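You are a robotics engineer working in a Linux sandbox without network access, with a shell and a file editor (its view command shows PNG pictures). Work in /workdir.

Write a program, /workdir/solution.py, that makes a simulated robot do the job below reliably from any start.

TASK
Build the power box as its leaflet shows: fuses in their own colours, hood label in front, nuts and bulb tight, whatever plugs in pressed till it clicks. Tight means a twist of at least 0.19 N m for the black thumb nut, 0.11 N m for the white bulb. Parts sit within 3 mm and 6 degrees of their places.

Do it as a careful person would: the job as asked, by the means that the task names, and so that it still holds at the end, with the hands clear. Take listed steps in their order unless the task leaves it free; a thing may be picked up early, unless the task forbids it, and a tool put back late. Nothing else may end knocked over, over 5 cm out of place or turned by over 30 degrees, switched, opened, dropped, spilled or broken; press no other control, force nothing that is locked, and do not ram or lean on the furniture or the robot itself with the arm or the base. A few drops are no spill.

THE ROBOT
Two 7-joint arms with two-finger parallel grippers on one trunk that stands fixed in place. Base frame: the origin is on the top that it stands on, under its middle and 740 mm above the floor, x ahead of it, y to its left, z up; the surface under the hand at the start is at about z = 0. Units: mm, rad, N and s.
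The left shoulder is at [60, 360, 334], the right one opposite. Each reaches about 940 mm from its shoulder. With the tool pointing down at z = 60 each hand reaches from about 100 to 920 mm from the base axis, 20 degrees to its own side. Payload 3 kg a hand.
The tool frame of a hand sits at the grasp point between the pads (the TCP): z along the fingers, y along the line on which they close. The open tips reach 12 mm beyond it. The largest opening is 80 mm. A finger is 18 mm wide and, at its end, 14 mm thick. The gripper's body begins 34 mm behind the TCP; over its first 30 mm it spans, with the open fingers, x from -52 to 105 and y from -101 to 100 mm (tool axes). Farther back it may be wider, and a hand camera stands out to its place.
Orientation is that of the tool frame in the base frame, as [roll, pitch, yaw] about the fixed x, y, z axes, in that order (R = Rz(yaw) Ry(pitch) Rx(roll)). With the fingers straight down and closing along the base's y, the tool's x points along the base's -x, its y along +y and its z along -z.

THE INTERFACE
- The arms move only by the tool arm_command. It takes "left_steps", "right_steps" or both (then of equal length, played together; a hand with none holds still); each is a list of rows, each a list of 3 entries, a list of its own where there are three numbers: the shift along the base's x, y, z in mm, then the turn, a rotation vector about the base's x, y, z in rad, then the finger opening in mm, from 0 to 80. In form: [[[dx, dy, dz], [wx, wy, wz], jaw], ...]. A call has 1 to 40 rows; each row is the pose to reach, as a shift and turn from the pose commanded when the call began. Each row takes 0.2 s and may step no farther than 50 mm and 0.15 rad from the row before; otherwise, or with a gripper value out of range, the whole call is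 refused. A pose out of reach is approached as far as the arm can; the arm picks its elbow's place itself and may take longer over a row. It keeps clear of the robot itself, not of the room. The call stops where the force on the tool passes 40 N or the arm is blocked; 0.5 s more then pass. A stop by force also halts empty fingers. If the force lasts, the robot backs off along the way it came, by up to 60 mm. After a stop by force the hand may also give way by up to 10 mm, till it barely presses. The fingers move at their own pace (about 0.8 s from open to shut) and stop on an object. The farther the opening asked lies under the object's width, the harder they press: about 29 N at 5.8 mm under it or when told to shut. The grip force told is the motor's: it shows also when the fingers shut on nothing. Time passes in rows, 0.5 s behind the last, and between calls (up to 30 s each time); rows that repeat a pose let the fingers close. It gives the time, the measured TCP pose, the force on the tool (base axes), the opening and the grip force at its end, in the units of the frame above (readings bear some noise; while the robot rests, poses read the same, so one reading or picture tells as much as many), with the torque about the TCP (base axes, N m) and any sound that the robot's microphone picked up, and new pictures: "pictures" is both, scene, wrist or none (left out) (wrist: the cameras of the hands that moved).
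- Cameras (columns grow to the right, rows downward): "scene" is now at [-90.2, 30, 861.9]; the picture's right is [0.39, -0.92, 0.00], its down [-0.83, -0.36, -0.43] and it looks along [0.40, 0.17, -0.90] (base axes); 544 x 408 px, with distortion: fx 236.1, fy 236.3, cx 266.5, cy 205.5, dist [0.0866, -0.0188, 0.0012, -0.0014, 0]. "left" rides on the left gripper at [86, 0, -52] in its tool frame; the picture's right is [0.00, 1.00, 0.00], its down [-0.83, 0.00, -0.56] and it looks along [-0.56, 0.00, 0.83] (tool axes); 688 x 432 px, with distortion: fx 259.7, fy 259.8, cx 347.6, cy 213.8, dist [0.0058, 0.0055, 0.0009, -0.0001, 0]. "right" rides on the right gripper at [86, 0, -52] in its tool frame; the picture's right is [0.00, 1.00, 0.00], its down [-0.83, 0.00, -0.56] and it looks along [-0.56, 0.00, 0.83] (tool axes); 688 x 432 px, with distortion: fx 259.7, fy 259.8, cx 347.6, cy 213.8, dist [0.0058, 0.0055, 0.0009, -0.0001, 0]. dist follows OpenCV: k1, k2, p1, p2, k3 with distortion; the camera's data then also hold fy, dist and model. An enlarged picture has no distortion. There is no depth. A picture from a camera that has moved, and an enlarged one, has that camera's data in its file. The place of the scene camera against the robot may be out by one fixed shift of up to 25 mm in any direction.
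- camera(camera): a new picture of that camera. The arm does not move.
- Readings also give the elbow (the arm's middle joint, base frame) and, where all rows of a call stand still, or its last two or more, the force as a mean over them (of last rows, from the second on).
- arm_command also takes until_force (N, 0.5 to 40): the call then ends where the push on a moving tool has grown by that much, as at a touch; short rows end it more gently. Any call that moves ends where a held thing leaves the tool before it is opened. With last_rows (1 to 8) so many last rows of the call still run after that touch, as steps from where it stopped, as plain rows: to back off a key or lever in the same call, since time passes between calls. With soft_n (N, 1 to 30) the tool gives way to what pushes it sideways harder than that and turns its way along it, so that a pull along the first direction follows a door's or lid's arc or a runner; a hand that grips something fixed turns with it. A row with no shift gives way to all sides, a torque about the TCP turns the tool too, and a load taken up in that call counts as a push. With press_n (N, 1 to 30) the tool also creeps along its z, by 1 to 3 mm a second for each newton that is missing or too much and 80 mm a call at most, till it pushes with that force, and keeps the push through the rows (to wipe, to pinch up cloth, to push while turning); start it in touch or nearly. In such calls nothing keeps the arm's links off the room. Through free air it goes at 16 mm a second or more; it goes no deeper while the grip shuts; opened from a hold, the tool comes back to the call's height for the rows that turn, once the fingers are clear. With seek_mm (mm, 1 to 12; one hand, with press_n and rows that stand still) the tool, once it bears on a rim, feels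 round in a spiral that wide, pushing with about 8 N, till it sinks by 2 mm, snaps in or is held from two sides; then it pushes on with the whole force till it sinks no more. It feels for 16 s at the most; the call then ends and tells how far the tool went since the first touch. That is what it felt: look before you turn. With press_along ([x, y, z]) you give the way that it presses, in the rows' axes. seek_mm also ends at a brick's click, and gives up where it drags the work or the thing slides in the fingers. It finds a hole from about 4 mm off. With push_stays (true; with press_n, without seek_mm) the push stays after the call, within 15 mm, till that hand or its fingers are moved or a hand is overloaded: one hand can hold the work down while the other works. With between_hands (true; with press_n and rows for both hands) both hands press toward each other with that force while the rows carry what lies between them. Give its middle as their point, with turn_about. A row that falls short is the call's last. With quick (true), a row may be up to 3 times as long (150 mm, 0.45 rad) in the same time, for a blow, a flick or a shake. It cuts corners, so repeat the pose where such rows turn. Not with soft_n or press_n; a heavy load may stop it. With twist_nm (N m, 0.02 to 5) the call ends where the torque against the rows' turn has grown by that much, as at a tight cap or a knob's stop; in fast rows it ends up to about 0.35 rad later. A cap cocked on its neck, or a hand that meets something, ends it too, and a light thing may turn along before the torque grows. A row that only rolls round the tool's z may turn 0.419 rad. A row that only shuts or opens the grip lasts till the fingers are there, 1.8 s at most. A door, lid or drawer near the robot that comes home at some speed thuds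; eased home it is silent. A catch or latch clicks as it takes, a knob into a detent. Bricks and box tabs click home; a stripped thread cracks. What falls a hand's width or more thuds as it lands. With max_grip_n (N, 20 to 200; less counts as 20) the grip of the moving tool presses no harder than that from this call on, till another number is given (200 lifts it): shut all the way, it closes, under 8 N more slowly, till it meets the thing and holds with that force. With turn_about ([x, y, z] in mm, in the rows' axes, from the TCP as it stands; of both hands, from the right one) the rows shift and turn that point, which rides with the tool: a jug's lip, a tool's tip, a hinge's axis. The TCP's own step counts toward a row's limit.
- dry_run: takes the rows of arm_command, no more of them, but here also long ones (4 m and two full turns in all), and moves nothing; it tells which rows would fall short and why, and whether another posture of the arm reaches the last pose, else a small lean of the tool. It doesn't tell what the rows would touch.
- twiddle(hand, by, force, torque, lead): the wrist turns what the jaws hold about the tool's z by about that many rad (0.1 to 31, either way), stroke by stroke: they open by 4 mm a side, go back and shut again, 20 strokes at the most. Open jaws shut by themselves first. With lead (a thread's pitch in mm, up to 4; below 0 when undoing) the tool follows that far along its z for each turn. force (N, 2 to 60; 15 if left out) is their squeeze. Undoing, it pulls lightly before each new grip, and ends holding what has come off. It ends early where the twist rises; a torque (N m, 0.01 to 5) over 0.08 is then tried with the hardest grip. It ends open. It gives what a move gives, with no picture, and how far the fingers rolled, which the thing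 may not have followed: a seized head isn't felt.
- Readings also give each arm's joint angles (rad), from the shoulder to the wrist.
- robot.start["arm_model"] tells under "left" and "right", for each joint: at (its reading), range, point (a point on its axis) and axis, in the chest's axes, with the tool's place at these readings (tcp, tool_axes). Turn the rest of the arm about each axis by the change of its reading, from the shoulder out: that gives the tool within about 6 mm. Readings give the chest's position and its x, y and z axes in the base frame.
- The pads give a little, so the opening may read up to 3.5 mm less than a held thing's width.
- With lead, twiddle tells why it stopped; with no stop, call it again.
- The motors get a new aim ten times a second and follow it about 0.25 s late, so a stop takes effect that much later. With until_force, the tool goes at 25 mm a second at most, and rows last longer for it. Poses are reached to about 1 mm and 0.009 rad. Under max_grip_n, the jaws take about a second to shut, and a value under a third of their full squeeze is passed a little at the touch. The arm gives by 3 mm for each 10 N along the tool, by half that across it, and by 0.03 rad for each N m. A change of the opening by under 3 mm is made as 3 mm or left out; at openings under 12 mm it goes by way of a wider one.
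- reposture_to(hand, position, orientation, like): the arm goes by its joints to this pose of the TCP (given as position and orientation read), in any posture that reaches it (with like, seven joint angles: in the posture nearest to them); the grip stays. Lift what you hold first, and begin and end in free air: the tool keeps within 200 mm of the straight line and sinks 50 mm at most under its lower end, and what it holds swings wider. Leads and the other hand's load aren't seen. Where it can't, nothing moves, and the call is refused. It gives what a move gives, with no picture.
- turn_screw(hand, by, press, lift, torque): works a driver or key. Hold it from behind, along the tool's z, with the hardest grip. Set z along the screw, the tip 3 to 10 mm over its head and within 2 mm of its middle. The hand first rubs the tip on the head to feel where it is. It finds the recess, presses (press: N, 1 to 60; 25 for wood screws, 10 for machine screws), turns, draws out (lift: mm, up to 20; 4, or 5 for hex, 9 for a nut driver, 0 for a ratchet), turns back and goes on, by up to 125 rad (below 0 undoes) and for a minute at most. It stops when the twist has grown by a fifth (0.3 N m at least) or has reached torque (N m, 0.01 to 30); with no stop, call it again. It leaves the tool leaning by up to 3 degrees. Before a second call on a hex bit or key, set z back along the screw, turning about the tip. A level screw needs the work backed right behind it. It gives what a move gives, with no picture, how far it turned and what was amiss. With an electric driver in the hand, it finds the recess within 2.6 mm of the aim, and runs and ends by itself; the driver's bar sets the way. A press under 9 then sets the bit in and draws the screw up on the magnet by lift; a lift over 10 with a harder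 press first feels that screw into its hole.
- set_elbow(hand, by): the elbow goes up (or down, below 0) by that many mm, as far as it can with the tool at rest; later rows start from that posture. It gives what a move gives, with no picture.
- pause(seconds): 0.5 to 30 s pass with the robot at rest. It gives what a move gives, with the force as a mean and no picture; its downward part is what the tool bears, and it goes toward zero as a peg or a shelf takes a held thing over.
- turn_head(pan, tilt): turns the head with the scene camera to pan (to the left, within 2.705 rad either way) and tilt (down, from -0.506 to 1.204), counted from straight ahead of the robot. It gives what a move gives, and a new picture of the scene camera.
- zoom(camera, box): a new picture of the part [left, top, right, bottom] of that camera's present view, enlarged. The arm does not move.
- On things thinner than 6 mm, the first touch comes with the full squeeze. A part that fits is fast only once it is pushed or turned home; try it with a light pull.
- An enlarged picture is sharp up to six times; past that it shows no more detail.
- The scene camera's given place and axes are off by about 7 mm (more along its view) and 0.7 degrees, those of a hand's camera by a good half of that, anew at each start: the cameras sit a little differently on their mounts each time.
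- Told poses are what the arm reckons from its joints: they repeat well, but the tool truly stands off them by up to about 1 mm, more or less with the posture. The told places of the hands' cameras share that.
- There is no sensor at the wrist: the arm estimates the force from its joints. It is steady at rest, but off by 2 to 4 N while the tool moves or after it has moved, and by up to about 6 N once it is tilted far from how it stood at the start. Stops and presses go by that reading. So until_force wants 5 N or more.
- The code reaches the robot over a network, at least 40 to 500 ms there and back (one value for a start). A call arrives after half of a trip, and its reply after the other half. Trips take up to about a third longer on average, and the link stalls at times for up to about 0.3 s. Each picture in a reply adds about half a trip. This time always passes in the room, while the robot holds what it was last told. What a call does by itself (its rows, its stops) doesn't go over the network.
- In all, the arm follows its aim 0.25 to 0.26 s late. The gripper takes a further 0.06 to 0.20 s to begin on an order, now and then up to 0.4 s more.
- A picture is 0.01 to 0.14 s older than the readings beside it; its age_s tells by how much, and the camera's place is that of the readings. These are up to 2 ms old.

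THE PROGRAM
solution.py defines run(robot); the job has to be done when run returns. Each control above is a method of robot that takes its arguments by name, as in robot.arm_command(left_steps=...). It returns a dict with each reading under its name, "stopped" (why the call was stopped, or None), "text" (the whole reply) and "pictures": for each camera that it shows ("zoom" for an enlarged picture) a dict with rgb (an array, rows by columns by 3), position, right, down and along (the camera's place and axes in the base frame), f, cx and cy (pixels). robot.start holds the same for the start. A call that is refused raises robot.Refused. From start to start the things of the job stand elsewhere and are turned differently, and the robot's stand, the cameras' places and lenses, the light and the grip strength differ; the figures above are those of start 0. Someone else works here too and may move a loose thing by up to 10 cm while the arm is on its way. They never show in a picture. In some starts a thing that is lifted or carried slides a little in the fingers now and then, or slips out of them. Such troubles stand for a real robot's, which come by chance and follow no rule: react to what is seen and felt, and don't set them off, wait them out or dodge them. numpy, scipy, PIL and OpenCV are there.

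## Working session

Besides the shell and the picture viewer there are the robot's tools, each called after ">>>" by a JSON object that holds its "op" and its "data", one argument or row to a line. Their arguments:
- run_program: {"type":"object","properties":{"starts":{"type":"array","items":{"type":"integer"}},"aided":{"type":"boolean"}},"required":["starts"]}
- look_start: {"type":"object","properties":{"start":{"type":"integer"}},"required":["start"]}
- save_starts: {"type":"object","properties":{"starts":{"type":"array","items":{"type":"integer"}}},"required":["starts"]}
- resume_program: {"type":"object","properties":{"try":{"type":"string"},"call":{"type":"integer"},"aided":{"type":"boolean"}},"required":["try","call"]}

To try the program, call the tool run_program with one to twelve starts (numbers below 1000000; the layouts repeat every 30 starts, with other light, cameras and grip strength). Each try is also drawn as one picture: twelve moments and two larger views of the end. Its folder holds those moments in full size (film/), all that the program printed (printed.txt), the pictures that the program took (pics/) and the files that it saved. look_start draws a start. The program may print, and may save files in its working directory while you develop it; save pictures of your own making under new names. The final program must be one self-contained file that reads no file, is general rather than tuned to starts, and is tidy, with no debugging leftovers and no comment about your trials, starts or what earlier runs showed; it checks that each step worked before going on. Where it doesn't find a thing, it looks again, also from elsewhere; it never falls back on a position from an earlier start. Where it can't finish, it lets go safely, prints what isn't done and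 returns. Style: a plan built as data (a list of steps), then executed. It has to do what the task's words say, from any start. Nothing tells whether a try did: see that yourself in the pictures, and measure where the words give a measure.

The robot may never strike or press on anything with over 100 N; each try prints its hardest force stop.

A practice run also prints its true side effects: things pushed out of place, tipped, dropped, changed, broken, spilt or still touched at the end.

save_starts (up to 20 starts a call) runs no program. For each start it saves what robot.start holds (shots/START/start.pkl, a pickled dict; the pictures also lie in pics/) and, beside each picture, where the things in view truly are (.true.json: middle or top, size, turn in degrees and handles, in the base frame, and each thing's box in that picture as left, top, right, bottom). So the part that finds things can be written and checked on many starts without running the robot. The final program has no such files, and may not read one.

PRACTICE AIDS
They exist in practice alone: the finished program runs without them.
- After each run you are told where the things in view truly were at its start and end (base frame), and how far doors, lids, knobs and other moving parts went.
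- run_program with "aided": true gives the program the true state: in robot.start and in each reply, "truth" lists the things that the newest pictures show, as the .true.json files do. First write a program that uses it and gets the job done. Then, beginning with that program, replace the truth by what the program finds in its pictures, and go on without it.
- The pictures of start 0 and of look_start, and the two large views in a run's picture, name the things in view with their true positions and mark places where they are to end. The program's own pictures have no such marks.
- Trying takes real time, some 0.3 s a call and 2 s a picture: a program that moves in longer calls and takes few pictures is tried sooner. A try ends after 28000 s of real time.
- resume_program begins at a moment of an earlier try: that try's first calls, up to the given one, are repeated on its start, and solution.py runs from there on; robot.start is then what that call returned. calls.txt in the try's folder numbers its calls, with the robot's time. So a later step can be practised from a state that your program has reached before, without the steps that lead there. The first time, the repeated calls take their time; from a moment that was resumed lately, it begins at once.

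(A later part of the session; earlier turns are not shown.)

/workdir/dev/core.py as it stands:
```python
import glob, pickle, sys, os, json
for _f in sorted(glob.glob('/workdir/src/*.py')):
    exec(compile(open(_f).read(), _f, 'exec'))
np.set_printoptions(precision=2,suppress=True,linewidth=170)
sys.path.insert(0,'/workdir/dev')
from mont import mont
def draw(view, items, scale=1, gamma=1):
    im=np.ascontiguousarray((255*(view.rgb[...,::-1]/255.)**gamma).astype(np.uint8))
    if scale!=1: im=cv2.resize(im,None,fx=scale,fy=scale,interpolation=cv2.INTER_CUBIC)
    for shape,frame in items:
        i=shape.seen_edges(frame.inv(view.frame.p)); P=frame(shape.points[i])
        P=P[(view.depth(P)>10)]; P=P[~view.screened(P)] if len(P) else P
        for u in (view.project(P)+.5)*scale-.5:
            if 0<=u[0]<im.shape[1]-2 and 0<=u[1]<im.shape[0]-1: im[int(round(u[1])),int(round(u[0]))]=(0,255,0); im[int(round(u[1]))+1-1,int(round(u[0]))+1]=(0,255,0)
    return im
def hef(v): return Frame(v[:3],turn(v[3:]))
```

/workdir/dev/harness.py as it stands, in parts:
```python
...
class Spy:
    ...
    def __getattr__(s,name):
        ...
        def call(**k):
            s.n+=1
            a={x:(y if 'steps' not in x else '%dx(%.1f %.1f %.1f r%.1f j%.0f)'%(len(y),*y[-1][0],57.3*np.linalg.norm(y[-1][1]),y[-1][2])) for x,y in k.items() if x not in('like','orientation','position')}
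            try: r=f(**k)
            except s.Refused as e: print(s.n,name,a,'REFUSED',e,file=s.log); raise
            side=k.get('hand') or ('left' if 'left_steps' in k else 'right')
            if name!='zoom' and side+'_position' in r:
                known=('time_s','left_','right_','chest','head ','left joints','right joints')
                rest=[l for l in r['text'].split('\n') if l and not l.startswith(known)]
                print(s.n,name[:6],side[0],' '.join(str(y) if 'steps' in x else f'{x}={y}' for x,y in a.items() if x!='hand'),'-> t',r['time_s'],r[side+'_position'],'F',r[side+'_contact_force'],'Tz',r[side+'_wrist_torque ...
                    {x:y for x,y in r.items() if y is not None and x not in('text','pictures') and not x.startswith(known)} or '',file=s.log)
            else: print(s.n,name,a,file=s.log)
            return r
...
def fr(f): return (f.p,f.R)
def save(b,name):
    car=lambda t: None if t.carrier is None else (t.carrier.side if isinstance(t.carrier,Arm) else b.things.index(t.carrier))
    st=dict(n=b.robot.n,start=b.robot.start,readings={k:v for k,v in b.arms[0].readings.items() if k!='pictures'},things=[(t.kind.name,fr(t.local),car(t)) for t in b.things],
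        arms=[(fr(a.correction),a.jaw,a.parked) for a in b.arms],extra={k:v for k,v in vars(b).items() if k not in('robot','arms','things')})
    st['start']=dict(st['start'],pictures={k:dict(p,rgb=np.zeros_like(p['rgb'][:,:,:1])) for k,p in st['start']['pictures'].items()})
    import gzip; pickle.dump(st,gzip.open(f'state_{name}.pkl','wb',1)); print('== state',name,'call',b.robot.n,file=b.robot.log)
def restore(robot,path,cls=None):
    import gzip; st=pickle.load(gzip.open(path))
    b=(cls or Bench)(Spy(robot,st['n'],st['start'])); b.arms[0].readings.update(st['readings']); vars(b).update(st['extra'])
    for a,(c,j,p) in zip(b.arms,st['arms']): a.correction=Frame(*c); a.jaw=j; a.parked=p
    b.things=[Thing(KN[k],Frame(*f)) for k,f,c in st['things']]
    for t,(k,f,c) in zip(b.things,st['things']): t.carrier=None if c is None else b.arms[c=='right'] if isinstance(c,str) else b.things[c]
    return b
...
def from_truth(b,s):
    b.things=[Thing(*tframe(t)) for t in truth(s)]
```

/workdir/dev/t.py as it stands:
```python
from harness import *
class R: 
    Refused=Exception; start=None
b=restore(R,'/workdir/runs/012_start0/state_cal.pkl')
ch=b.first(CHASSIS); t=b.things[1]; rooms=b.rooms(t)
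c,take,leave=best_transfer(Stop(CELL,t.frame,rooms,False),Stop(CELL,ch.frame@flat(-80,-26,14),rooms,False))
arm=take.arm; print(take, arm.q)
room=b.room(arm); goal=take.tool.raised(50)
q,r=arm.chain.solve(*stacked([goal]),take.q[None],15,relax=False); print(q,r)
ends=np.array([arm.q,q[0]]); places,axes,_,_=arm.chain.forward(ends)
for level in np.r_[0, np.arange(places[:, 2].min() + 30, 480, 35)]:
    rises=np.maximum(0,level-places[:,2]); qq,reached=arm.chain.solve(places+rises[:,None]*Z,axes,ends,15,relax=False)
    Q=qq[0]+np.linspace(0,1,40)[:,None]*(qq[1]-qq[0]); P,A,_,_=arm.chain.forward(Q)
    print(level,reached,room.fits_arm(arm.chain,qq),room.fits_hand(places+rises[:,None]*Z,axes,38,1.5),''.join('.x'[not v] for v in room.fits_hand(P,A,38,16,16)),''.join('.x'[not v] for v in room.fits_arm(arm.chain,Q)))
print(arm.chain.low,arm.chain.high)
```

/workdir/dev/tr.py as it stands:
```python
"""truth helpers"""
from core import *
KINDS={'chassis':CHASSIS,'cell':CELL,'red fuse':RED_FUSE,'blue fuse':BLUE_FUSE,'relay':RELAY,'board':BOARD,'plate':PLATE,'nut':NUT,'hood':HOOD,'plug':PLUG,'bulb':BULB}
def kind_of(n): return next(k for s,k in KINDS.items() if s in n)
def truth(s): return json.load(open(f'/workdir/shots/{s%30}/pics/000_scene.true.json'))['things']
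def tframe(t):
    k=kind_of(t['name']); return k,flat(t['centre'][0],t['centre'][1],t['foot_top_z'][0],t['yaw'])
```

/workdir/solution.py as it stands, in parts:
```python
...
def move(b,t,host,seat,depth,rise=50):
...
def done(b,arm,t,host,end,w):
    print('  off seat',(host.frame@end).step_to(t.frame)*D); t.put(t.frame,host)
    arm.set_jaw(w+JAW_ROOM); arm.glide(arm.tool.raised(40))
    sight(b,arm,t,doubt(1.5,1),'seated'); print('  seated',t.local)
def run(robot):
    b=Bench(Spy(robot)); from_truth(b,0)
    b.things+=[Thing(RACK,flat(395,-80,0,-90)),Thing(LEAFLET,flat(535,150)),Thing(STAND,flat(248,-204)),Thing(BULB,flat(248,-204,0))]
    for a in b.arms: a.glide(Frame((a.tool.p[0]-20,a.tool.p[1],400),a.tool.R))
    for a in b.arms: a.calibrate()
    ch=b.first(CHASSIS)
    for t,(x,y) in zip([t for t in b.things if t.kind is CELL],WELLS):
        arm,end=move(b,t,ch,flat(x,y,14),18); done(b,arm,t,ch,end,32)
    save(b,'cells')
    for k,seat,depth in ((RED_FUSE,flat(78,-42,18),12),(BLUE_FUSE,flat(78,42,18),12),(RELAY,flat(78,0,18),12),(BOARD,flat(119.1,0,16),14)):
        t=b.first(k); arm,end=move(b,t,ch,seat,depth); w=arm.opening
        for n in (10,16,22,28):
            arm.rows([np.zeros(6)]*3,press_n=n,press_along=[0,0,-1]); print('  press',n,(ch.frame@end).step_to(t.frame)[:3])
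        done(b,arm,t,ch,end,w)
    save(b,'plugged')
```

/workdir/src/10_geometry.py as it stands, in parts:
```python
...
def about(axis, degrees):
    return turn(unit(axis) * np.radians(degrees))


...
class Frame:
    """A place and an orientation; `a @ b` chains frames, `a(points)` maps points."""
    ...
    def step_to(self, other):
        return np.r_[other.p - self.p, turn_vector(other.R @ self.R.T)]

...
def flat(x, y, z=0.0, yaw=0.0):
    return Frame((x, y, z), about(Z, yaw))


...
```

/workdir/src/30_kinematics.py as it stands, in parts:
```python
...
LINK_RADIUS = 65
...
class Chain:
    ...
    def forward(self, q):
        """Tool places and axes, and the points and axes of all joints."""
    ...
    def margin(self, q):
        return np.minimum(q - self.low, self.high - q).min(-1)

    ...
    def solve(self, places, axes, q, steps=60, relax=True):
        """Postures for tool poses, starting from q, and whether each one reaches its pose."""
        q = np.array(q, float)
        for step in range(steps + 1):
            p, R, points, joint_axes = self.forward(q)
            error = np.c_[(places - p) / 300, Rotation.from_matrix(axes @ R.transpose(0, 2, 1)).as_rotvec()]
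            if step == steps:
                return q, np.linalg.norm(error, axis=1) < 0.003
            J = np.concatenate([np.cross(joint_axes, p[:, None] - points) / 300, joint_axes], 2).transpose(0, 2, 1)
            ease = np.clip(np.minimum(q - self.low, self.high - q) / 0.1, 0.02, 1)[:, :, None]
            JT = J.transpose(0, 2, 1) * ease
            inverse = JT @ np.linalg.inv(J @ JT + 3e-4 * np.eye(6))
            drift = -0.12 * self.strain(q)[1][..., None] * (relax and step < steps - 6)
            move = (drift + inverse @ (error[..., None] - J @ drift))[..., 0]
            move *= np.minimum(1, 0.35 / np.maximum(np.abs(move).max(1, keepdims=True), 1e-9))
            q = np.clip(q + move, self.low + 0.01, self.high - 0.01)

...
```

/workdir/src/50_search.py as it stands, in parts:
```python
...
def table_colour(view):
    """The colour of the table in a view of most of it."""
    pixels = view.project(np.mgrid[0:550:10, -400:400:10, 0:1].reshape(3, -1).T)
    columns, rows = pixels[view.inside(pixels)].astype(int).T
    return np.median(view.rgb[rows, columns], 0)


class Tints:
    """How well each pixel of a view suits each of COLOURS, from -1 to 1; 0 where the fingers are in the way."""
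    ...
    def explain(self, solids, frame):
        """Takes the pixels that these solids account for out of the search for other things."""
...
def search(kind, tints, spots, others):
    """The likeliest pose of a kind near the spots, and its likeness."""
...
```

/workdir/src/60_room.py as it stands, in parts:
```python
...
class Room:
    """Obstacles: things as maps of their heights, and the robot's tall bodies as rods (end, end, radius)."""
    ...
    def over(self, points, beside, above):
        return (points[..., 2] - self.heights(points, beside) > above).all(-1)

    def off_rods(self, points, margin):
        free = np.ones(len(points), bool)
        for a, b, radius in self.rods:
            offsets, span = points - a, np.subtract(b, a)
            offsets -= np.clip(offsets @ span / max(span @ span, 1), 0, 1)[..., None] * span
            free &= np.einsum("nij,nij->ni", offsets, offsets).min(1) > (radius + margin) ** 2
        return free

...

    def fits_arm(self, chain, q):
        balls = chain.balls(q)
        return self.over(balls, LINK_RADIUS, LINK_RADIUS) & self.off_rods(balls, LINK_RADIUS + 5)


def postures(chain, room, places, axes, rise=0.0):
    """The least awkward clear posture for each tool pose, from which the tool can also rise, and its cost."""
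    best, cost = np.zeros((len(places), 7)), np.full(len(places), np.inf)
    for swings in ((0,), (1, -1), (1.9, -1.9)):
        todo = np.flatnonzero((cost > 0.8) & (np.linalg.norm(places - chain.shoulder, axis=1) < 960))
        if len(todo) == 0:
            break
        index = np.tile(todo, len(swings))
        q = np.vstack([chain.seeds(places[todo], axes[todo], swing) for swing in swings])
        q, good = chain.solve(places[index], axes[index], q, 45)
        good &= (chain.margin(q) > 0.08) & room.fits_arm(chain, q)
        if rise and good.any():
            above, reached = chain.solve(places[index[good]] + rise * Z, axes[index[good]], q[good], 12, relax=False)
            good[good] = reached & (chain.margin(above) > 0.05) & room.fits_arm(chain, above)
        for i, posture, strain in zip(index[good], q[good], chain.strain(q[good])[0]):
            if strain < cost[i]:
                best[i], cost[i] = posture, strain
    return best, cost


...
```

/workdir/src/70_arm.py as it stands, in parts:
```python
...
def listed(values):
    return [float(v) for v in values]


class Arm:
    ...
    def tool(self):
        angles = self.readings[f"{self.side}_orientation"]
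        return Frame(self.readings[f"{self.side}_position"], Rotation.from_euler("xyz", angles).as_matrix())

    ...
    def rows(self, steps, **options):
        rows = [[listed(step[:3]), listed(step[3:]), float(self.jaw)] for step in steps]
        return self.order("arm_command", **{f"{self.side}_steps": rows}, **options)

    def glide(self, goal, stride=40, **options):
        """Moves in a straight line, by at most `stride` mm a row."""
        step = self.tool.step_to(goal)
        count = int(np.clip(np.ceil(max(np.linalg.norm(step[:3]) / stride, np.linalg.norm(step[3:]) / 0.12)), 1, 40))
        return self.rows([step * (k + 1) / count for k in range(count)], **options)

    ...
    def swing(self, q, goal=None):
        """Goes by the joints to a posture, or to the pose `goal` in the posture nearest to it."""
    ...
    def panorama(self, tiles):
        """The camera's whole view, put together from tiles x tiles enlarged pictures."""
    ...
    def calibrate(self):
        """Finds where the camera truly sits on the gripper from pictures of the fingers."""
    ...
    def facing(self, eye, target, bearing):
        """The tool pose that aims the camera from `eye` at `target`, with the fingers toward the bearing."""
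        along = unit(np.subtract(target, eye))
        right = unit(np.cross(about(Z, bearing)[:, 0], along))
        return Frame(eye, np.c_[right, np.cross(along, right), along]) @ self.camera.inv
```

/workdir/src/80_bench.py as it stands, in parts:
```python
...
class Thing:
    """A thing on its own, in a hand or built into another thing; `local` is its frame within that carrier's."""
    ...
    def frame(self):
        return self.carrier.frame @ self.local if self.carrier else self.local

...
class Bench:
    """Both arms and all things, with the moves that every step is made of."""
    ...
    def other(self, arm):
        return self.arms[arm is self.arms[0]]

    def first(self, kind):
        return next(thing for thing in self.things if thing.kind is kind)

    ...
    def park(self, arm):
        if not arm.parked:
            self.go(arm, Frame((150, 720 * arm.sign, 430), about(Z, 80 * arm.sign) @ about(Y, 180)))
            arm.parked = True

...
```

```bash
cd /workdir; python - <<'EOF'
p='src/30_kinematics.py'; s=open(p).read()
s=s.replace('''        for step in range(steps + 1):
            p, R, points, joint_axes = self.forward(q)
''','''        for step in range(steps + 1):
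            if relax and step % 10 == 9:
                mirrored = q * (1, -1, 1, 1, 1, 1, 1) - np.sign(q) * (np.pi, 0, np.pi, 0, 0, 0, 0)
                q = np.where((self.strain(mirrored)[0] < self.strain(q)[0])[:, None], mirrored, q)
            p, R, points, joint_axes = self.forward(q)
''')
open(p,'w').write(s)
p='src/60_room.py'; s=open(p).read()
s=s.replace('''    def fits_arm(self, chain, q):
        balls = chain.balls(q)
        return self.over(balls, LINK_RADIUS, LINK_RADIUS) & self.off_rods(balls, LINK_RADIUS + 5)
''','''    def fits_arm(self, chain, q, spare=0):
        """Whether the links keep clear; the robot itself has the last word on coming near its own body."""
        balls = chain.balls(q)
        return self.over(balls, LINK_RADIUS, LINK_RADIUS) & self.off_rods(balls, LINK_RADIUS - 20 + spare)
''')
s=s.replace('''        good &= (chain.margin(q) > 0.08) & room.fits_arm(chain, q)
''','''        good &= (chain.margin(q) > 0.08) & room.fits_arm(chain, q, 8)
''')
s=s.replace('''room.fits_arm(chain, above)
        for i, posture, strain in zip(index[good], q[good], chain.strain(q[good])[0]):
''','''room.fits_arm(chain, above, 8)
        strains = chain.strain(q)[0] + 1.5 * ~room.fits_arm(chain, q, 30)
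        for i, posture, strain in zip(index[good], q[good], strains[good]):
''')
open(p,'w').write(s)
EOF
cd dev; python t.py | head -4
```

```text
Traceback (most recent call last):
  File "/workdir/dev/t.py", line 7, in <module>
    arm=take.arm; print(take, arm.q)
        ^^^^^^^^
AttributeError: 'NoneType' object has no attribute 'arm'
```

>>> {"op": "run_program", "data": {
  "starts": [0]
}}

```text
start 0: the program crashed; ended at 75 s after 71 calls; force stops 0; side effects: bb cell is still touched; picture: runs/014_start0/film.png
truly, at the start (base frame, mm): power box chassis middle [252.0, 179.0, 51.0], turned -95.0 degrees; large blue cell middle [94.0, 80.0, 34.0], turned -170.0 degrees; large blue cell middle [262.0, -22.0, 34.0], turned 94.0 degrees; large blue cell middle [249.0, -90.0, 34.0], turned 104.0 degrees; large blue cell middle [538.0, -120.0, 34.0], turned 176.0 degrees; large blue cell middle [84.0, -116.0, 34.0], turned -70.0 degrees; large blue cell middle [542.0, -62.0, 34.0], turned 120.0 degrees; contact plate middle [421.0, 328.0, 9.0], turned -102.0 degrees; red fuse middle [395.0, 30.0, 25.0], turned -90.0 degrees; blue fuse middle [395.0, -30.0, 25.0], turned -90.0 degrees; yellow relay middle [437.0, 187.0, 20.0], turned 88.0 degrees; charger board middle [395.0, -139.0, 34.0], turned -90.0 degrees; black thumb nut middle [388.0, 158.0, 8.0], turned -121.0 degrees; black thumb nut middle [456.0, 141.0, 8.0], turned 101.0 degrees; orange hood middle [387.0, 592.0, 68.0], turned 128.0 degrees; red isolator plug middle [395.0, -190.0, 27.0], turned -90.0 degrees
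truly, at the end (base frame, mm): power box chassis middle [252.0, 179.0, 51.0], turned -95.0 degrees; large blue cell middle [234.0, 262.0, 48.0], turned 174.0 degrees; large blue cell middle [285.0, 256.0, 48.0], turned 54.0 degrees; large blue cell middle [248.0, -91.0, 148.0], turned 104.0 degrees; large blue cell middle [538.0, -120.0, 34.0], turned 176.0 degrees; large blue cell middle [84.0, -116.0, 34.0], turned -70.0 degrees; large blue cell middle [542.0, -62.0, 34.0], turned 120.0 degrees; contact plate middle [421.0, 328.0, 9.0], turned -102.0 degrees; red fuse middle [395.0, 30.0, 25.0], turned -90.0 degrees; yellow relay middle [437.0, 187.0, 20.0], turned 88.0 degrees; black thumb nut middle [388.0, 158.0, 8.0], turned -121.0 degrees; black thumb nut middle [456.0, 141.0, 8.0], turned 101.0 degrees; orange hood middle [387.0, 592.0, 68.0], turned 128.0 degrees; white bulb middle [248.0, -204.0, 33.0], turned -11.0 degrees; wooden bulb holder middle [212.0, -179.0, 11.0], turned -105.0 degrees; wooden fuse holder middle [395.0, -80.0, 10.0], turned -90.0 degrees
.74 [ 0.17  0.72  0.27  0.31 -0.05  0.  ]
  near sup 0.68 [-0.11 -0.17  0.59  0.04 -0.06  0.  ]
  w 31.3 [-0.4  0.3 60.5] [ 119.8    0.3 -180. ]
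  held sup 0.72 [ 0.62  0.02 -0.36 -0.18  0.23 -0.  ]
  over sup 0.72 [-0.39  0.07 -0.12 -0.14  0.29 -0.  ]
  host sup 0.81 [-1.66 -0.26  0.32 -0.2   0.09 -0.05]
  err [ 0.93  0.43  0.22  0.03 -0.04  0.28]
  seat sup 0.89 [ 0.09 -0.17 -0.13  0.02 -0.03 -0.04]
  err [ 0.04  0.    0.44  0.05 -0.12 -0.33]
  err [ 0.04  0.3  -0.46  0.05 -0.12  0.24]
  off seat [ 0.03  0.04 -0.34 -0.05  0.12 -0.18]
  off seat [ 0.03  0.04 -0.34 -0.05  0.12 -0.18]
  seated sup 0.90 [ 0.37  0.26 -0.19  0.07  0.79 -0.01]
  seated [-80.3  26.4  13.5] [149.8   0.5   0.8]
== cell 3.979243844786825 right Grip(across=0, width=32, height=61, slanted=(56, 45, 33), depths=(0, 4)) 58
  hover sup 0.77 [ 0.24 -0.56 -0.2  -0.03 -0.02  0.  ]
  near sup 0.75 [ 0.14  0.11  0.48  0.1   0.08 -0.  ]
  w 31.3 [-0.4  0.1 61.1] [-120.     0.1 -180. ]
  held sup 0.76 [-0.47 -0.17  0.05  0.14 -0.15  0.  ]
Traceback (most recent call last):
  File "solution.py", line 42, in run
    arm,end=move(b,t,ch,flat(x,y,14),18); done(b,arm,t,ch,end,32)
            ~~~~^^^^^^^^^^^^^^^^^^^^^^^^
  File "solution.py", line 21, in move
    b.travel(arm,leave.tool.raised(rise),leave.q)
    ~~~~~~~~^^^^^^^^^^^^^^^^^^^^^^^^^^^^^^^^^^^^^
  File "/workdir/src/80_bench.py", line 63, in travel
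    arm.swing(posture)
    ~~~~~~~~~^^^^^^^^^
  File "/workdir/src/70_arm.py", line 91, in swing
    return self.order("reposture_to", hand=self.side, position=listed(goal.p), like=listed(q),
           ~~~~~~~~~~^^^^^^^^^^^^^^^^^^^^^^^^^^^^^^^^^^^^^^^^^^^^^^^^^^^^^^^^^^^^^^^^^^^^^^^^^
  File "/workdir/src/70_arm.py", line 67, in order
    reply = getattr(self.robot, control)(**arguments)
  File "/workdir/dev/harness.py", line 13, in call
    try: r=f(**k)
           ~^^^^^
Refused: it found no way there; nothing moved
```

```bash
cd /workdir/runs/014_start0; head -30 printed.txt; cut -c1-200 log.txt | grep -v zoom | tail -42
```

```text
== cell 3.817984193262753 right Grip(across=0, width=32, height=61, slanted=(56, 45, 33), depths=(0, 4)) 12
  hover sup 0.69 [ 0.4   0.53  0.43 -0.02  0.29 -0.  ]
  near sup 0.71 [-0.01 -0.09 -0.03  0.01 -0.   -0.  ]
  w 31.5 [-7.1 -0.2 54.6] [-104.8    1.8 -173.1]
  held sup 0.73 [ 0.88 -0.23  0.35  0.12  0.03  0.  ]
  over sup 0.74 [ 0.09  0.19 -0.14  0.01  0.14  0.01]
  host sup 0.72 [ 0.78  1.04  0.38  0.32 -0.01 -0.34]
  err [  0.21   0.98 -20.58   0.13   0.24   0.02]
  seat sup 0.77 [ 0.17 -0.2   0.25 -0.1   0.05  0.01]
  err [  0.42   1.   -20.95   0.14   0.26   0.03]
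  err [  0.42   1.   -20.95   0.14   0.26   0.03]
  off seat [-0.14 -1.03 41.96 -0.03 -0.29 -0.03]
  off seat [-0.14 -1.03 41.96 -0.03 -0.29 -0.03]
  seated sup 0.29 [ 0.1   1.56 -1.08  1.22  1.46 -0.01]
  seated [-80.7 -26.1  54.9] [-90.   -1.3  -1.1]
== cell 1.3567386311065348 right Grip(across=0, width=32, height=61, slanted=(56, 45, 33), depths=(0, 4)) 36
  hover sup 0.74 [ 0.17  0.72  0.27  0.31 -0.05  0.  ]
  near sup 0.68 [-0.11 -0.17  0.59  0.04 -0.06  0.  ]
  w 31.3 [-0.4  0.3 60.5] [ 119.8    0.3 -180. ]
  held sup 0.72 [ 0.62  0.02 -0.36 -0.18  0.23 -0.  ]
  over sup 0.72 [-0.39  0.07 -0.12 -0.14  0.29 -0.  ]
  host sup 0.81 [-1.66 -0.26  0.32 -0.2   0.09 -0.05]
  err [ 0.93  0.43  0.22  0.03 -0.04  0.28]
  seat sup 0.89 [ 0.09 -0.17 -0.13  0.02 -0.03 -0.04]
  err [ 0.04  0.    0.44  0.05 -0.12 -0.33]
  err [ 0.04  0.3  -0.46  0.05 -0.12  0.24]
  off seat [ 0.03  0.04 -0.34 -0.05  0.12 -0.18]
  off seat [ 0.03  0.04 -0.34 -0.05  0.12 -0.18]
  seated sup 0.90 [ 0.37  0.26 -0.19  0.07  0.79 -0.01]
  seated [-80.3  26.4  13.5] [149.8   0.5   0.8]
13 repost l  -> t 15.6 [149.4, 720.2, 430.5] F [-0.3, -0.1, -0.1] Tz 0.17 w 16.0 0.0  
14 arm_co l 1x(0.6 -0.2 -0.5 r0.2 j16) -> t 16.4 [150.4, 719.1, 429.4] F [0.3, -0.5, -0.1] Tz 0.23 w 16.0 0.0  
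15 arm_co r 1x(0.0 0.0 0.0 r0.0 j38) -> t 17.6 [564.1, -239.7, 400.7] F [-0.2, -2.2, -0.5] Tz -0.09 w 37.8 0.1  
16 repost r  -> t 22.5 [94.0, 79.8, 105.4] F [-0.4, -2.4, -0.7] Tz 0.01 w 37.8 0.0  
17 arm_co r 1x(0.0 0.2 0.6 r0.4 j38) -> t 23.3 [94.2, 79.9, 106.8] F [0.0, -2.2, -0.8] Tz -0.03 w 37.8 0.0  
19 arm_co r 1x(0.5 0.7 -28.4 r0.4 j38) -> t 24.4 [94.2, 80.9, 78.8] F [0.7, -0.2, 0.7] Tz 0.01 w 37.8 0.1  
21 arm_co r 1x(0.5 -0.4 -22.4 r0.4 j38) until_force=8 -> t 26.2 [95.0, 80.8, 55.4] F [0.1, -1.5, -0.1] Tz 0.05 w 37.8 0.1  
22 arm_co r 1x(0.0 0.0 0.0 r0.0 j0) -> t 27.2 [94.9, 80.7, 55.5] F [0.1, -1.3, 0.0] Tz 0.07 w 31.5 29.0  
24 arm_co r 2x(0.0 0.0 50.0 r0.0 j0) -> t 28.4 [94.7, 79.9, 106.0] F [0.0, -0.2, -3.1] Tz -0.12 w 31.5 28.9  
25 repost r  -> t 30.4 [233.0, 261.4, 119.9] F [-1.2, -1.4, -2.0] Tz 0.11 w 31.5 29.6  
26 arm_co r 1x(0.1 -0.4 0.1 r0.2 j0) -> t 31.2 [233.4, 260.3, 119.8] F [-1.3, -1.2, -2.2] Tz 0.02 w 31.5 29.1  
29 arm_co r 1x(0.2 2.0 -29.1 r0.3 j0) -> t 32.6 [233.4, 261.3, 111.3] F [-0.9, -1.3, -1.9] Tz -0.01 w 31.5 29.2 ["right hand out of reach, approached as far as the arm can: row 1 (row 1: the arm would
31 arm_co r 1x(0.4 0.9 -20.5 r0.3 j0) -> t 33.6 [233.4, 261.2, 111.8] F [-1.0, -1.3, -1.7] Tz -0.04 w 31.5 29.0 ["right hand out of reach, approached as far as the arm can: row 1 (row 1: the arm would
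32 arm_co r 1x(0.4 1.0 -21.0 r0.3 j0) -> t 34.4 [233.4, 261.2, 111.8] F [-0.8, -1.3, -1.8] Tz -0.04 w 31.5 29.2 ["right hand out of reach, approached as far as the arm can: row 1 (row 1: the arm would
33 arm_co r 6x(0.0 0.0 -26.0 r0.0 j0) until_force=6 -> t 35.2 [233.4, 261.2, 111.8] F [-0.8, -1.2, -2.0] Tz -0.03 w 31.5 29.0 ["right hand out of reach, approached as far as the arm can: row 1 (row 1:
34 arm_co r 1x(0.0 0.0 0.0 r0.0 j38) -> t 36.2 [233.3, 261.3, 111.8] F [-1.0, -1.4, -0.5] Tz -0.04 w 38.4 0.1  
35 arm_co r 2x(0.0 0.0 40.0 r0.0 j38) -> t 37.2 [233.1, 260.8, 151.4] F [0.4, 0.0, -0.4] Tz -0.14 w 38.4 0.0  
37 arm_co r 1x(0.0 0.0 0.0 r0.0 j38) -> t 38.7 [233.1, 261.1, 151.5] F [0.4, -0.1, -0.1] Tz -0.13 w 38.4 0.0  
38 repost r  -> t 44.2 [261.8, -21.7, 141.0] F [-0.1, -0.9, 0.2] Tz -0.02 w 38.4 0.0  
39 arm_co r 1x(0.2 -0.3 -30.0 r0.4 j38) -> t 45.0 [262.7, -22.4, 110.7] F [-1.1, 0.2, 0.5] Tz -0.05 w 38.4 0.0  
41 arm_co r 1x(-0.6 0.8 -27.4 r0.5 j38) -> t 46.1 [261.6, -21.1, 84.0] F [-0.2, -0.4, -0.1] Tz 0.01 w 38.4 0.0  
43 arm_co r 1x(0.3 -0.7 -22.1 r0.3 j38) until_force=8 -> t 47.9 [261.7, -22.0, 61.4] F [-0.9, -1.4, -0.3] Tz -0.01 w 38.4 0.1  
44 arm_co r 1x(0.0 0.0 0.0 r0.0 j0) -> t 48.9 [261.7, -22.0, 61.4] F [-0.7, -1.2, -0.1] Tz -0.02 w 31.3 29.1  
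46 arm_co r 2x(0.0 0.0 50.0 r0.0 j0) -> t 50.1 [261.2, -22.9, 111.5] F [-1.0, -1.2, -1.9] Tz -0.1 w 31.3 29.6  
47 repost r  -> t 52.5 [286.7, 257.3, 126.1] F [-0.5, -1.2, -1.4] Tz 0.0 w 31.3 28.4  
48 arm_co r 1x(-0.4 -0.5 -0.2 r0.1 j0) -> t 53.3 [286.7, 257.0, 125.8] F [-0.5, -1.5, -1.3] Tz -0.03 w 31.3 28.6  
51 arm_co r 1x(-2.9 -0.1 -28.9 r0.5 j0) -> t 54.8 [282.9, 256.5, 96.7] F [-1.0, -1.6, -0.7] Tz -0.01 w 31.3 28.9  
53 arm_co r 1x(1.0 0.2 0.1 r0.3 j0) -> t 55.9 [283.9, 256.7, 96.4] F [-0.9, -1.4, -1.1] Tz -0.02 w 31.3 28.9  
54 arm_co r 1x(0.0 0.0 0.4 r0.4 j0) -> t 56.7 [283.9, 256.4, 97.3] F [-0.6, -1.0, -1.0] Tz 0.02 w 31.3 29.2  
55 arm_co r 6x(0.0 0.0 -26.0 r0.0 j0) until_force=6 -> t 58.7 [284.1, 256.8, 75.5] F [-0.4, -1.0, 0.6] Tz 0.04 w 31.3 29.1 ["stopped in row 6 (right hand): the force on the tool changed by as much as 
56 arm_co r 1x(0.0 0.0 0.0 r0.0 j38) -> t 59.7 [284.1, 256.8, 75.5] F [-0.2, -0.9, 0.2] Tz 0.04 w 38.2 0.1  
57 arm_co r 1x(0.0 0.0 40.0 r0.0 j38) -> t 60.5 [283.4, 255.6, 115.2] F [-1.1, -0.5, -0.6] Tz 0.07 w 38.2 0.1  
59 arm_co r 1x(0.0 0.0 0.0 r0.0 j38) -> t 62.0 [283.7, 255.9, 115.4] F [-1.3, -0.6, 0.0] Tz 0.06 w 38.2 0.1  
60 arm_co r 1x(0.0 0.0 25.8 r0.0 j38) -> t 62.9 [284.0, 256.6, 140.4] F [-0.1, -1.0, -0.3] Tz -0.05 w 38.2 0.0  
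61 repost r  -> t 68.2 [248.8, -89.9, 141.2] F [-1.5, -0.3, -1.1] Tz 0.0 w 38.2 0.0  
62 arm_co r 1x(0.2 -0.1 -30.2 r0.1 j38) -> t 69.0 [248.8, -90.2, 111.1] F [-0.9, -1.4, -1.5] Tz -0.13 w 38.2 0.0  
64 arm_co r 1x(0.4 -0.3 -28.3 r0.0 j38) -> t 70.1 [249.5, -90.6, 82.6] F [-0.6, -1.4, -0.2] Tz -0.04 w 38.2 0.1  
66 arm_co r 1x(-0.1 0.1 -21.3 r0.2 j38) until_force=8 -> t 71.8 [249.8, -90.3, 61.4] F [-1.6, -0.7, -0.6] Tz -0.02 w 38.2 0.0  
67 arm_co r 1x(0.0 0.0 0.0 r0.0 j0) -> t 72.8 [249.8, -90.4, 61.4] F [-1.6, -0.7, -0.4] Tz -0.03 w 31.3 28.9  
69 arm_co r 2x(0.0 0.0 50.0 r0.0 j0) -> t 74.0 [248.8, -90.6, 111.0] F [-0.7, -1.7, -3.4] Tz -0.09 w 31.3 28.9  
70 arm_co r 2x(0.0 0.0 65.0 r0.0 j0) -> t 75.2 [249.3, -90.9, 175.9] F [-0.6, -1.0, -3.0] Tz -0.05 w 31.3 29.3  
71 reposture_to {'hand': 'right'} REFUSED it found no way there; nothing moved
```

View /workdir/runs/014_start0/film.png

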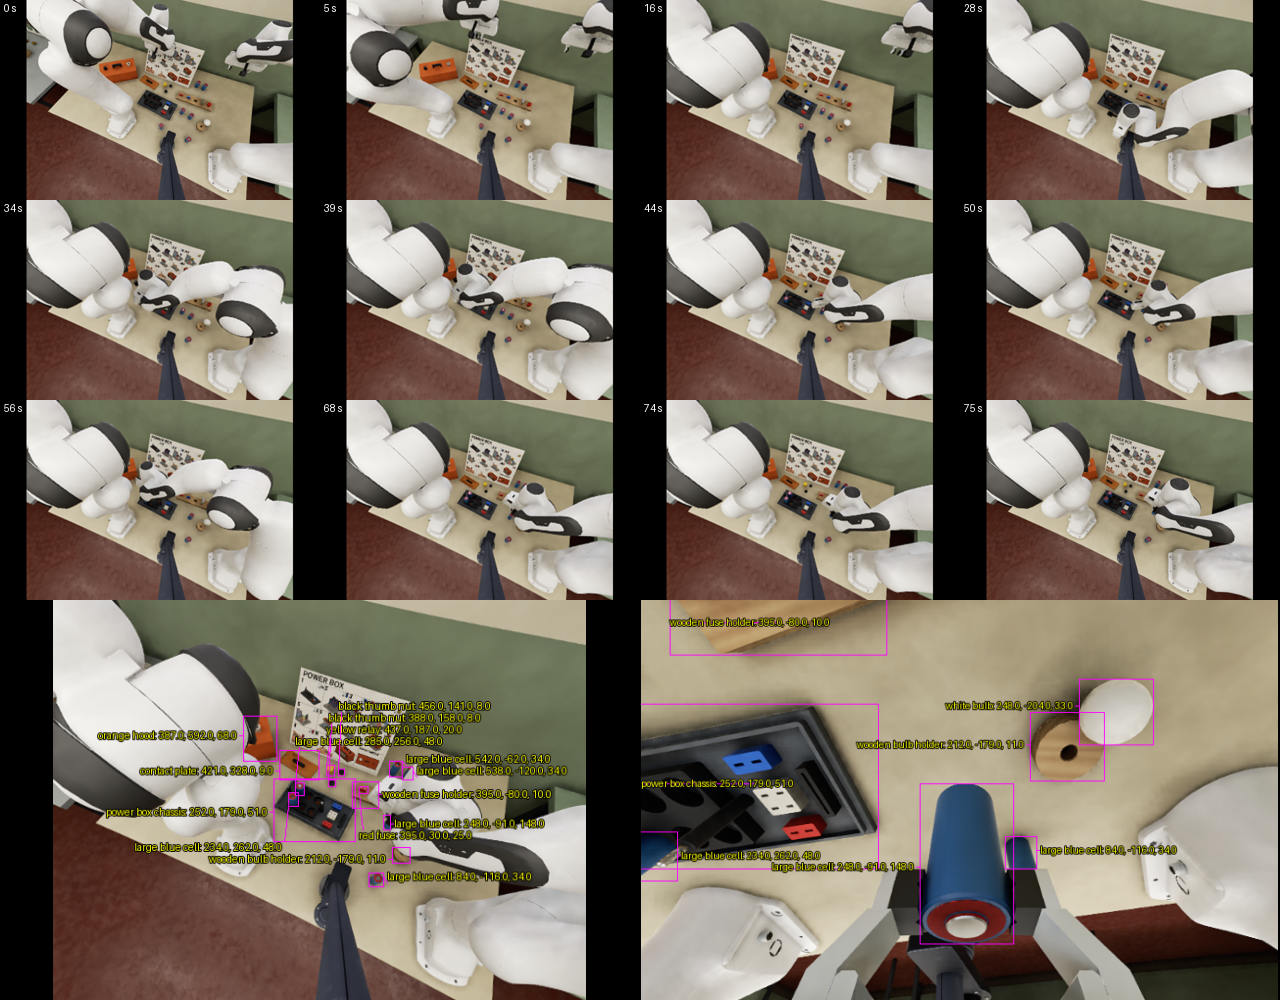

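```bash
cd /workdir/runs/014_start0; grep -E "^(29|55) " log.txt
```

```text
29 arm_co r 1x(0.2 2.0 -29.1 r0.3 j0) -> t 32.6 [233.4, 261.3, 111.3] F [-0.9, -1.3, -1.9] Tz -0.01 w 31.5 29.2 ["right hand out of reach, approached as far as the arm can: row 1 (row 1: the arm would meet the robot's body; short by 21.0 mm and 0.0 rad)"] {'right hand out of reach, approached as far as the arm can': "row 1 (row 1: the arm would meet the robot's body; short by 21.0 mm and 0.0 rad)"}
55 arm_co r 6x(0.0 0.0 -26.0 r0.0 j0) until_force=6 -> t 58.7 [284.1, 256.8, 75.5] F [-0.4, -1.0, 0.6] Tz 0.04 w 31.3 29.1 ["stopped in row 6 (right hand): the force on the tool changed by as much as was asked; the commanded pose now lies on the row's line, as far along as the tool got"] {'stopped': "stopped in row 6 (right hand): the force on the tool changed by as much as was asked; the commanded pose now lies on the row's line, as far along as the tool got", 'stopped in row 6 (right hand)': "the force on the tool changed by as much as was asked; the commanded pose now lies on the row's line, as far along as the tool got"}
```

```bash
cd /workdir/dev; python -c "
from tr import *
for s in range(30):
    T=truth(s); g=lambda n:[t for t in T if n in t['name']]
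    print(s,*[(n,[(int(t['centre'][0]),int(t['centre'][1]),int(t['yaw'])) for t in g(n)][:1]) for n in ('chassis','hood','plate','board')])
" | tr -d "[]',"; ls ../runs
```

```text
0 (chassis (252 179 -95)) (hood (387 592 128)) (plate (421 328 -102)) (board (395 -139 -90))
1 (chassis (216 -108 -119)) (hood (307 267 -129)) (plate (434 -21 -95)) (board (432 -480 -91))
2 (chassis (302 302 88)) (hood (208 616 158)) (plate (460 348 105)) (board (445 -89 -90))
3 (chassis (257 284 -91)) (hood (243 630 153)) (plate (409 333 -87)) (board (395 -89 -90))
4 (chassis (305 250 -90)) (hood (280 590 -100)) (plate (455 419 104)) (board (455 -73 -91))
5 (chassis (147 -34 93)) (hood (414 166 0)) (plate (415 -34 -82)) (board (462 -534 -94))
6 (chassis (312 78 -92)) (hood (273 470 -86)) (plate (460 248 -89)) (board (459 -174 -93))
7 (chassis (170 -103 -85)) (hood (335 275 -128)) (plate (351 -36 83)) (board (451 -415 -90))
8 (chassis (206 177 16)) (hood (315 505 90)) (plate (452 271 -87)) (board (446 -186 -90))
9 (chassis (236 118 -86)) (hood (396 469 -103)) (plate (426 171 -68)) (board (460 -270 -92))
10 (chassis (300 179 -90)) (hood (286 546 172)) (plate (466 299 -95)) (board (412 -194 -92))
11 (chassis (204 124 177)) (hood (334 545 62)) (plate (424 273 -96)) (board (457 -168 -90))
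12 (chassis (257 200 -90)) (hood (260 591 78)) (plate (418 289 -97)) (board (388 -139 -92))
13 (chassis (267 141 -92)) (hood (457 488 -174)) (plate (413 263 -87)) (board (406 -198 -88))
14 (chassis (226 -168 105)) (hood (384 223 -57)) (plate (421 -40 -96)) (board (464 -437 -90))
15 (chassis (208 64 71)) (hood (423 474 -19)) (plate (440 221 106)) (board (445 -289 -90))
16 (chassis (311 176 -93)) (hood (429 554 -74)) (plate (451 267 -92)) (board (445 -189 -90))
17 (chassis (314 205 -89)) (hood (342 568 -142)) (plate (471 319 -85)) (board (445 -139 -90))
18 (chassis (260 230 86)) (hood (241 598 -130)) (plate (415 330 -95)) (board (426 -163 -90))
19 (chassis (301 239 -85)) (hood (276 610 164)) (plate (463 360 -91)) (board (463 -95 -90))
20 (chassis (258 131 -77)) (hood (314 535 52)) (plate (427 239 -94)) (board (445 -189 -90))
21 (chassis (218 111 176)) (hood (364 477 -60)) (plate (460 205 -73)) (board (430 -305 -92))
22 (chassis (261 180 -100)) (hood (286 520 137)) (plate (442 233 -113)) (board (445 -239 -90))
23 (chassis (290 148 -94)) (hood (291 569 -62)) (plate (478 266 -97)) (board (477 -199 -93))
24 (chassis (279 163 -103)) (hood (425 560 -126)) (plate (460 264 -88)) (board (456 -175 -95))
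25 (chassis (298 -39 -90)) (hood (345 331 -96)) (plate (441 51 -84)) (board (461 -374 -90))
26 (chassis (227 138 62)) (hood (277 479 -80)) (plate (467 381 71)) (board (454 -190 -90))
27 (chassis (264 253 -87)) (hood (269 594 92)) (plate (414 343 -97)) (board (395 -139 -90))
28 (chassis (214 103 3)) (hood (256 490 -100)) (plate (468 338 -85)) (board (445 -89 -90))
29 (chassis (309 243 -90)) (hood (471 648 -153)) (plate (451 390 -92)) (board (445 -85 -89))
003_start2
004_start2
005_start0
006_start1
006_start2
006_start4
007_start16
008_start21
008_start23
008_start29
008_start7
009_start21
010_start21
010_start34
011_start31
011_start32
011_start44
011_start48
011_start53
011_start59
011_start7
012_start0
013_start0
014_start0
```

```bash
cd /workdir; python - <<'EOF'
s=open('solution.py').read()
s=s[:s.index('def run(robot)')]+'''def run(robot):
    b=Bench(Spy(robot)); from_truth(b,6)
    for a in b.arms: a.glide(Frame((a.tool.p[0]-20,a.tool.p[1],400),a.tool.R))
    V=[]
    for a in b.arms:
        eye=np.array([420,290*a.sign,590.]); g=a.facing(eye,eye-Z,0)
        q,c=postures(a.chain,Room([],[]),g.p[None],g.R[None]); a.swing(q[0],g); a.calibrate()
    V=[a.panorama(3) for a in b.arms]
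    tints=[Tints(v,table_colour(v)) for v in V]
    spots=np.mgrid[100:700:6,-600:600:6].reshape(2,-1).T
    for t in tints:
        t.explain(MOUNTS.solids+COLUMNS,Frame())
        for x in b.things: t.explain(x.kind.solids,x.frame)
    for k in (LEAFLET,RACK,STAND,BULB):
        sc,f=search(k,tints,spots,[]); print(k.name,sc,f); b.things.append(Thing(k,f))
        for t in tints: t.explain(k.solids,f)
    save(b,'survey')
    ch=b.first(CHASSIS)
    for t,(x,y) in zip([t for t in b.things if t.kind is CELL],WELLS):
        arm,end=move(b,t,ch,flat(x,y,14),18); done(b,arm,t,ch,end,32)
    save(b,'cells')
    for k,seat,depth in ((RED_FUSE,flat(78,-42,18),12),(BLUE_FUSE,flat(78,42,18),12),(RELAY,flat(78,0,18),12),(BOARD,flat(119.1,0,16),14)):
        t=b.first(k); arm,end=move(b,t,ch,seat,depth); w=arm.opening
        for n in (10,16,22,28):
            arm.rows([np.zeros(6)]*3,press_n=n,press_along=[0,0,-1]); print('  press',n,(ch.frame@end).step_to(t.frame)[:3])
        done(b,arm,t,ch,end,w)
    save(b,'plugged')
'''
open('solution.py','w').write(s)
p='dev/harness.py'; s=open(p).read()
s=s.replace("""{x:y for x,y in r.items() if y is not None and x not in('text','pictures') and not x.startswith(known)} or ''""","""[x[:20] for x,y in r.items() if y is not None and x not in('text','pictures','stopped') and not x.startswith(known)] or ''""")
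s=s.replace("rest=[l for l in","rest=[l.replace(\"the force on the tool changed by as much as was asked; the commanded pose now lies on the row's line, as far along as the tool got\",'touch') for l in")
open(p,'w').write(s)
EOF
```

```text
(no output)
```

>>> {"op": "run_program", "data": {
  "starts": [6]
}}

```text
start 6: the program crashed; ended at 104 s after 86 calls; force stops 0; side effects: none; picture: runs/015_start6/film.png
truly, at the start (base frame, mm): power box chassis middle [312.0, 78.0, 51.0], turned -92.0 degrees; large blue cell middle [166.0, 91.0, 34.0], turned 48.0 degrees; large blue cell middle [136.0, -80.0, 34.0], turned 129.0 degrees; large blue cell middle [109.0, -218.0, 34.0], turned 75.0 degrees; large blue cell middle [49.0, -115.0, 34.0], turned 56.0 degrees; large blue cell middle [517.0, -337.0, 34.0], turned -159.0 degrees; large blue cell middle [283.0, -196.0, 34.0], turned 116.0 degrees; contact plate middle [460.0, 248.0, 9.0], turned -89.0 degrees; red fuse middle [469.0, -6.0, 25.0], turned -93.0 degrees; blue fuse middle [465.0, -66.0, 25.0], turned -93.0 degrees; yellow relay middle [551.0, -159.0, 20.0], turned -132.0 degrees; charger board middle [459.0, -174.0, 34.0], turned -93.0 degrees; black thumb nut middle [434.0, 107.0, 8.0], turned -42.0 degrees; black thumb nut middle [454.0, 56.0, 8.0], turned -81.0 degrees; orange hood middle [273.0, 470.0, 68.0], turned -86.0 degrees; red isolator plug middle [456.0, -225.0, 27.0], turned -93.0 degrees
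truly, at the end (base frame, mm): power box chassis middle [312.0, 78.0, 51.0], turned -92.0 degrees; large blue cell middle [288.0, 159.0, 48.0], turned 28.0 degrees; large blue cell middle [340.0, 157.0, 48.0], turned -166.0 degrees; large blue cell middle [109.0, -218.0, 34.0], turned 75.0 degrees; large blue cell middle [49.0, -115.0, 34.0], turned 56.0 degrees; large blue cell middle [517.0, -337.0, 34.0], turned -159.0 degrees; large blue cell middle [283.0, -196.0, 34.0], turned 116.0 degrees; contact plate middle [460.0, 248.0, 9.0], turned -89.0 degrees; red fuse middle [469.0, -6.0, 25.0], turned -93.0 degrees; blue fuse middle [465.0, -66.0, 25.0], turned -93.0 degrees; yellow relay middle [551.0, -159.0, 20.0], turned -132.0 degrees; charger board middle [459.0, -174.0, 34.0], turned -93.0 degrees; black thumb nut middle [434.0, 107.0, 8.0], turned -42.0 degrees; black thumb nut middle [454.0, 56.0, 8.0], turned -81.0 degrees; orange hood middle [273.0, 470.0, 68.0], turned -86.0 degrees; red isolator plug middle [456.0, -225.0, 27.0], turned -93.0 degrees
4.3] [120.    0.6   0. ]
== cell 0.971859292500685 left Grip(across=0, width=32, height=61, slanted=(56, 45, 33), depths=(0, 4)) 56
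  hover sup 0.71 [ 1.66 -0.43 -0.5  -0.03 -0.37 -0.  ]
  near sup 0.66 [ 0.01  0.04  0.39 -0.11 -0.04 -0.  ]
  w 31.4 [ 0.4 -0.  60.3] [-45.    0.3 179.8]
  held sup 0.65 [ 0.39 -0.39  0.32 -0.03  0.19 -0.  ]
  over sup 0.71 [-0.95 -0.    0.15 -0.    0.19 -0.  ]
  host sup 0.69 [-0.38  0.93 -0.43  0.42 -0.12  0.56]
  err [ 0.45  0.08  0.7   0.06 -0.01  0.05]
  seat sup 0.78 [ 0.11 -0.21  0.29 -0.05 -0.09  0.04]
  err [-0.62 -0.05 -0.14 -0.1  -0.17  0.1 ]
  err [ 0.68  0.05 -0.64 -0.1  -0.17  0.1 ]
  off seat [-0.26  0.25 -0.16  0.1   0.17 -0.1 ]
  off seat [-0.26  0.25 -0.16  0.1   0.17 -0.1 ]
  seated sup 0.76 [-0.98  0.76  0.01  0.3   0.27  0.11]
  seated [-81.   24.7  13.9] [-75.   -0.3  -0.5]
== cell 0.8760488159646543 left Grip(across=0, width=32, height=61, slanted=(56, 45, 33), depths=(0, 4)) 83
Traceback (most recent call last):
  File "solution.py", line 54, in run
    arm,end=move(b,t,ch,flat(x,y,14),18); done(b,arm,t,ch,end,32)
            ~~~~^^^^^^^^^^^^^^^^^^^^^^^^
  File "solution.py", line 14, in move
    arm.set_jaw(take.grip.width+JAW_ROOM); b.travel(arm,take.tool.raised(50),take.q)
                                           ~~~~~~~~^^^^^^^^^^^^^^^^^^^^^^^^^^^^^^^^^
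  File "/workdir/src/80_bench.py", line 63, in travel
    arm.swing(posture)
    ~~~~~~~~~^^^^^^^^^
  File "/workdir/src/70_arm.py", line 91, in swing
    return self.order("reposture_to", hand=self.side, position=listed(goal.p), like=listed(q),
           ~~~~~~~~~~^^^^^^^^^^^^^^^^^^^^^^^^^^^^^^^^^^^^^^^^^^^^^^^^^^^^^^^^^^^^^^^^^^^^^^^^^
  File "/workdir/src/70_arm.py", line 67, in order
    reply = getattr(self.robot, control)(**arguments)
  File "/workdir/dev/harness.py", line 13, in call
    try: r=f(**k)
           ~^^^^^
Refused: it found no way there; nothing moved
```

```bash
cd /workdir; cp solution.py dev/exp_parts.py; cat > solution.py <<'EOF'
import sys; sys.path.insert(0,'/workdir/dev')
from harness import *
def run(robot):
    b=restore(robot,'/workdir/runs/015_start6/state_survey.pkl'); rng=np.random.default_rng(1); data=[]
    for pan in (2.0,-2.0):
        cv2.imwrite(f'head{pan}.png',robot.turn_head(pan=pan,tilt=0.5)['pictures']['scene']['rgb'][...,::-1])
    robot.turn_head(pan=0.405,tilt=1.122)
    for a in b.arms:
        b.park(a)
    for a in b.arms:
        o=b.other(a)
        qp=np.array([2.2*o.sign,0.1,0,1.9,0,1.3,0]); 
        try: o.swing(np.array([1.6*o.sign,0.1,0,1.9,0,1.3,0])); o.swing(qp); print(o.tool,o.q)
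        except robot.Refused as e: print(e)
        for k,(x,y,yaw) in enumerate([(330,-250,0),(330,-200,-90),(300,0,60),(260,0,-60),(260,100,0),(400,360,0)]):
            g=Frame((x,y*a.sign,230),about(Z,yaw*a.sign)@about(Y,180))
            try: b.go(a,g)
            except Exception as e: print('no',k,e); continue
            for j in range(25):
                tgt=[(60,-360*a.sign),(60,-360*a.sign),(-10,0),(-10,0),(60,360*a.sign),(60,360*a.sign)][k]+rng.normal(size=2)*50
                R=about([*rng.normal(size=2),0],abs(rng.normal())*20)@about(Z,rng.uniform(-90,90))@a.tool.R
                goal=Frame((*tgt,rng.uniform(20,200)),R); st=a.tool.step_to(goal)
                rows=[[listed(st[:3]*(i+1)/20),listed(st[3:]*(i+1)/20),40.] for i in range(20)]
                r=robot.dry_run(**{a.side+'_steps':rows})
                data.append(dict(side=a.side,q=a.q,oq=o.q,tool=fr(a.tool),st=st,text=r['text'],keys=list(r)))
        b.park(a)
    pickle.dump(data,open('dry.pkl','wb'))
    for d in data[:50:12]: print(d['text'][:600],d['keys'])
EOF
grep state runs/015_start6/log.txt; tail -3 runs/015_start6/calls.txt | cut -c1-200; head -5 runs/015_start6/printed.txt
```

```text
== state survey call 32
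83 101.0 s zoom
84 102.7 s arm_command
85 103.8 s arm_command
leaflet 0.42231394734799454 [541.  230.4  -1.1] [-5.7 -0.3 -0.6]
rack 0.5806152393748678 [ 464.4 -112.7   -0.9] [86.9 -0.6 -1.4]
bulb stand 0.12861424695000676 [ 344.9 -283.8   -0. ] [56.2  0.5 -0.2]
bulb 0.6040100074269714 [ 325.5 -306.3   19.4] [140.5   0.9  37. ]
== cell 0.21202768395537852 right Grip(across=0, width=32, height=61, slanted=(56, 45, 33), depths=(0, 4)) 32
```

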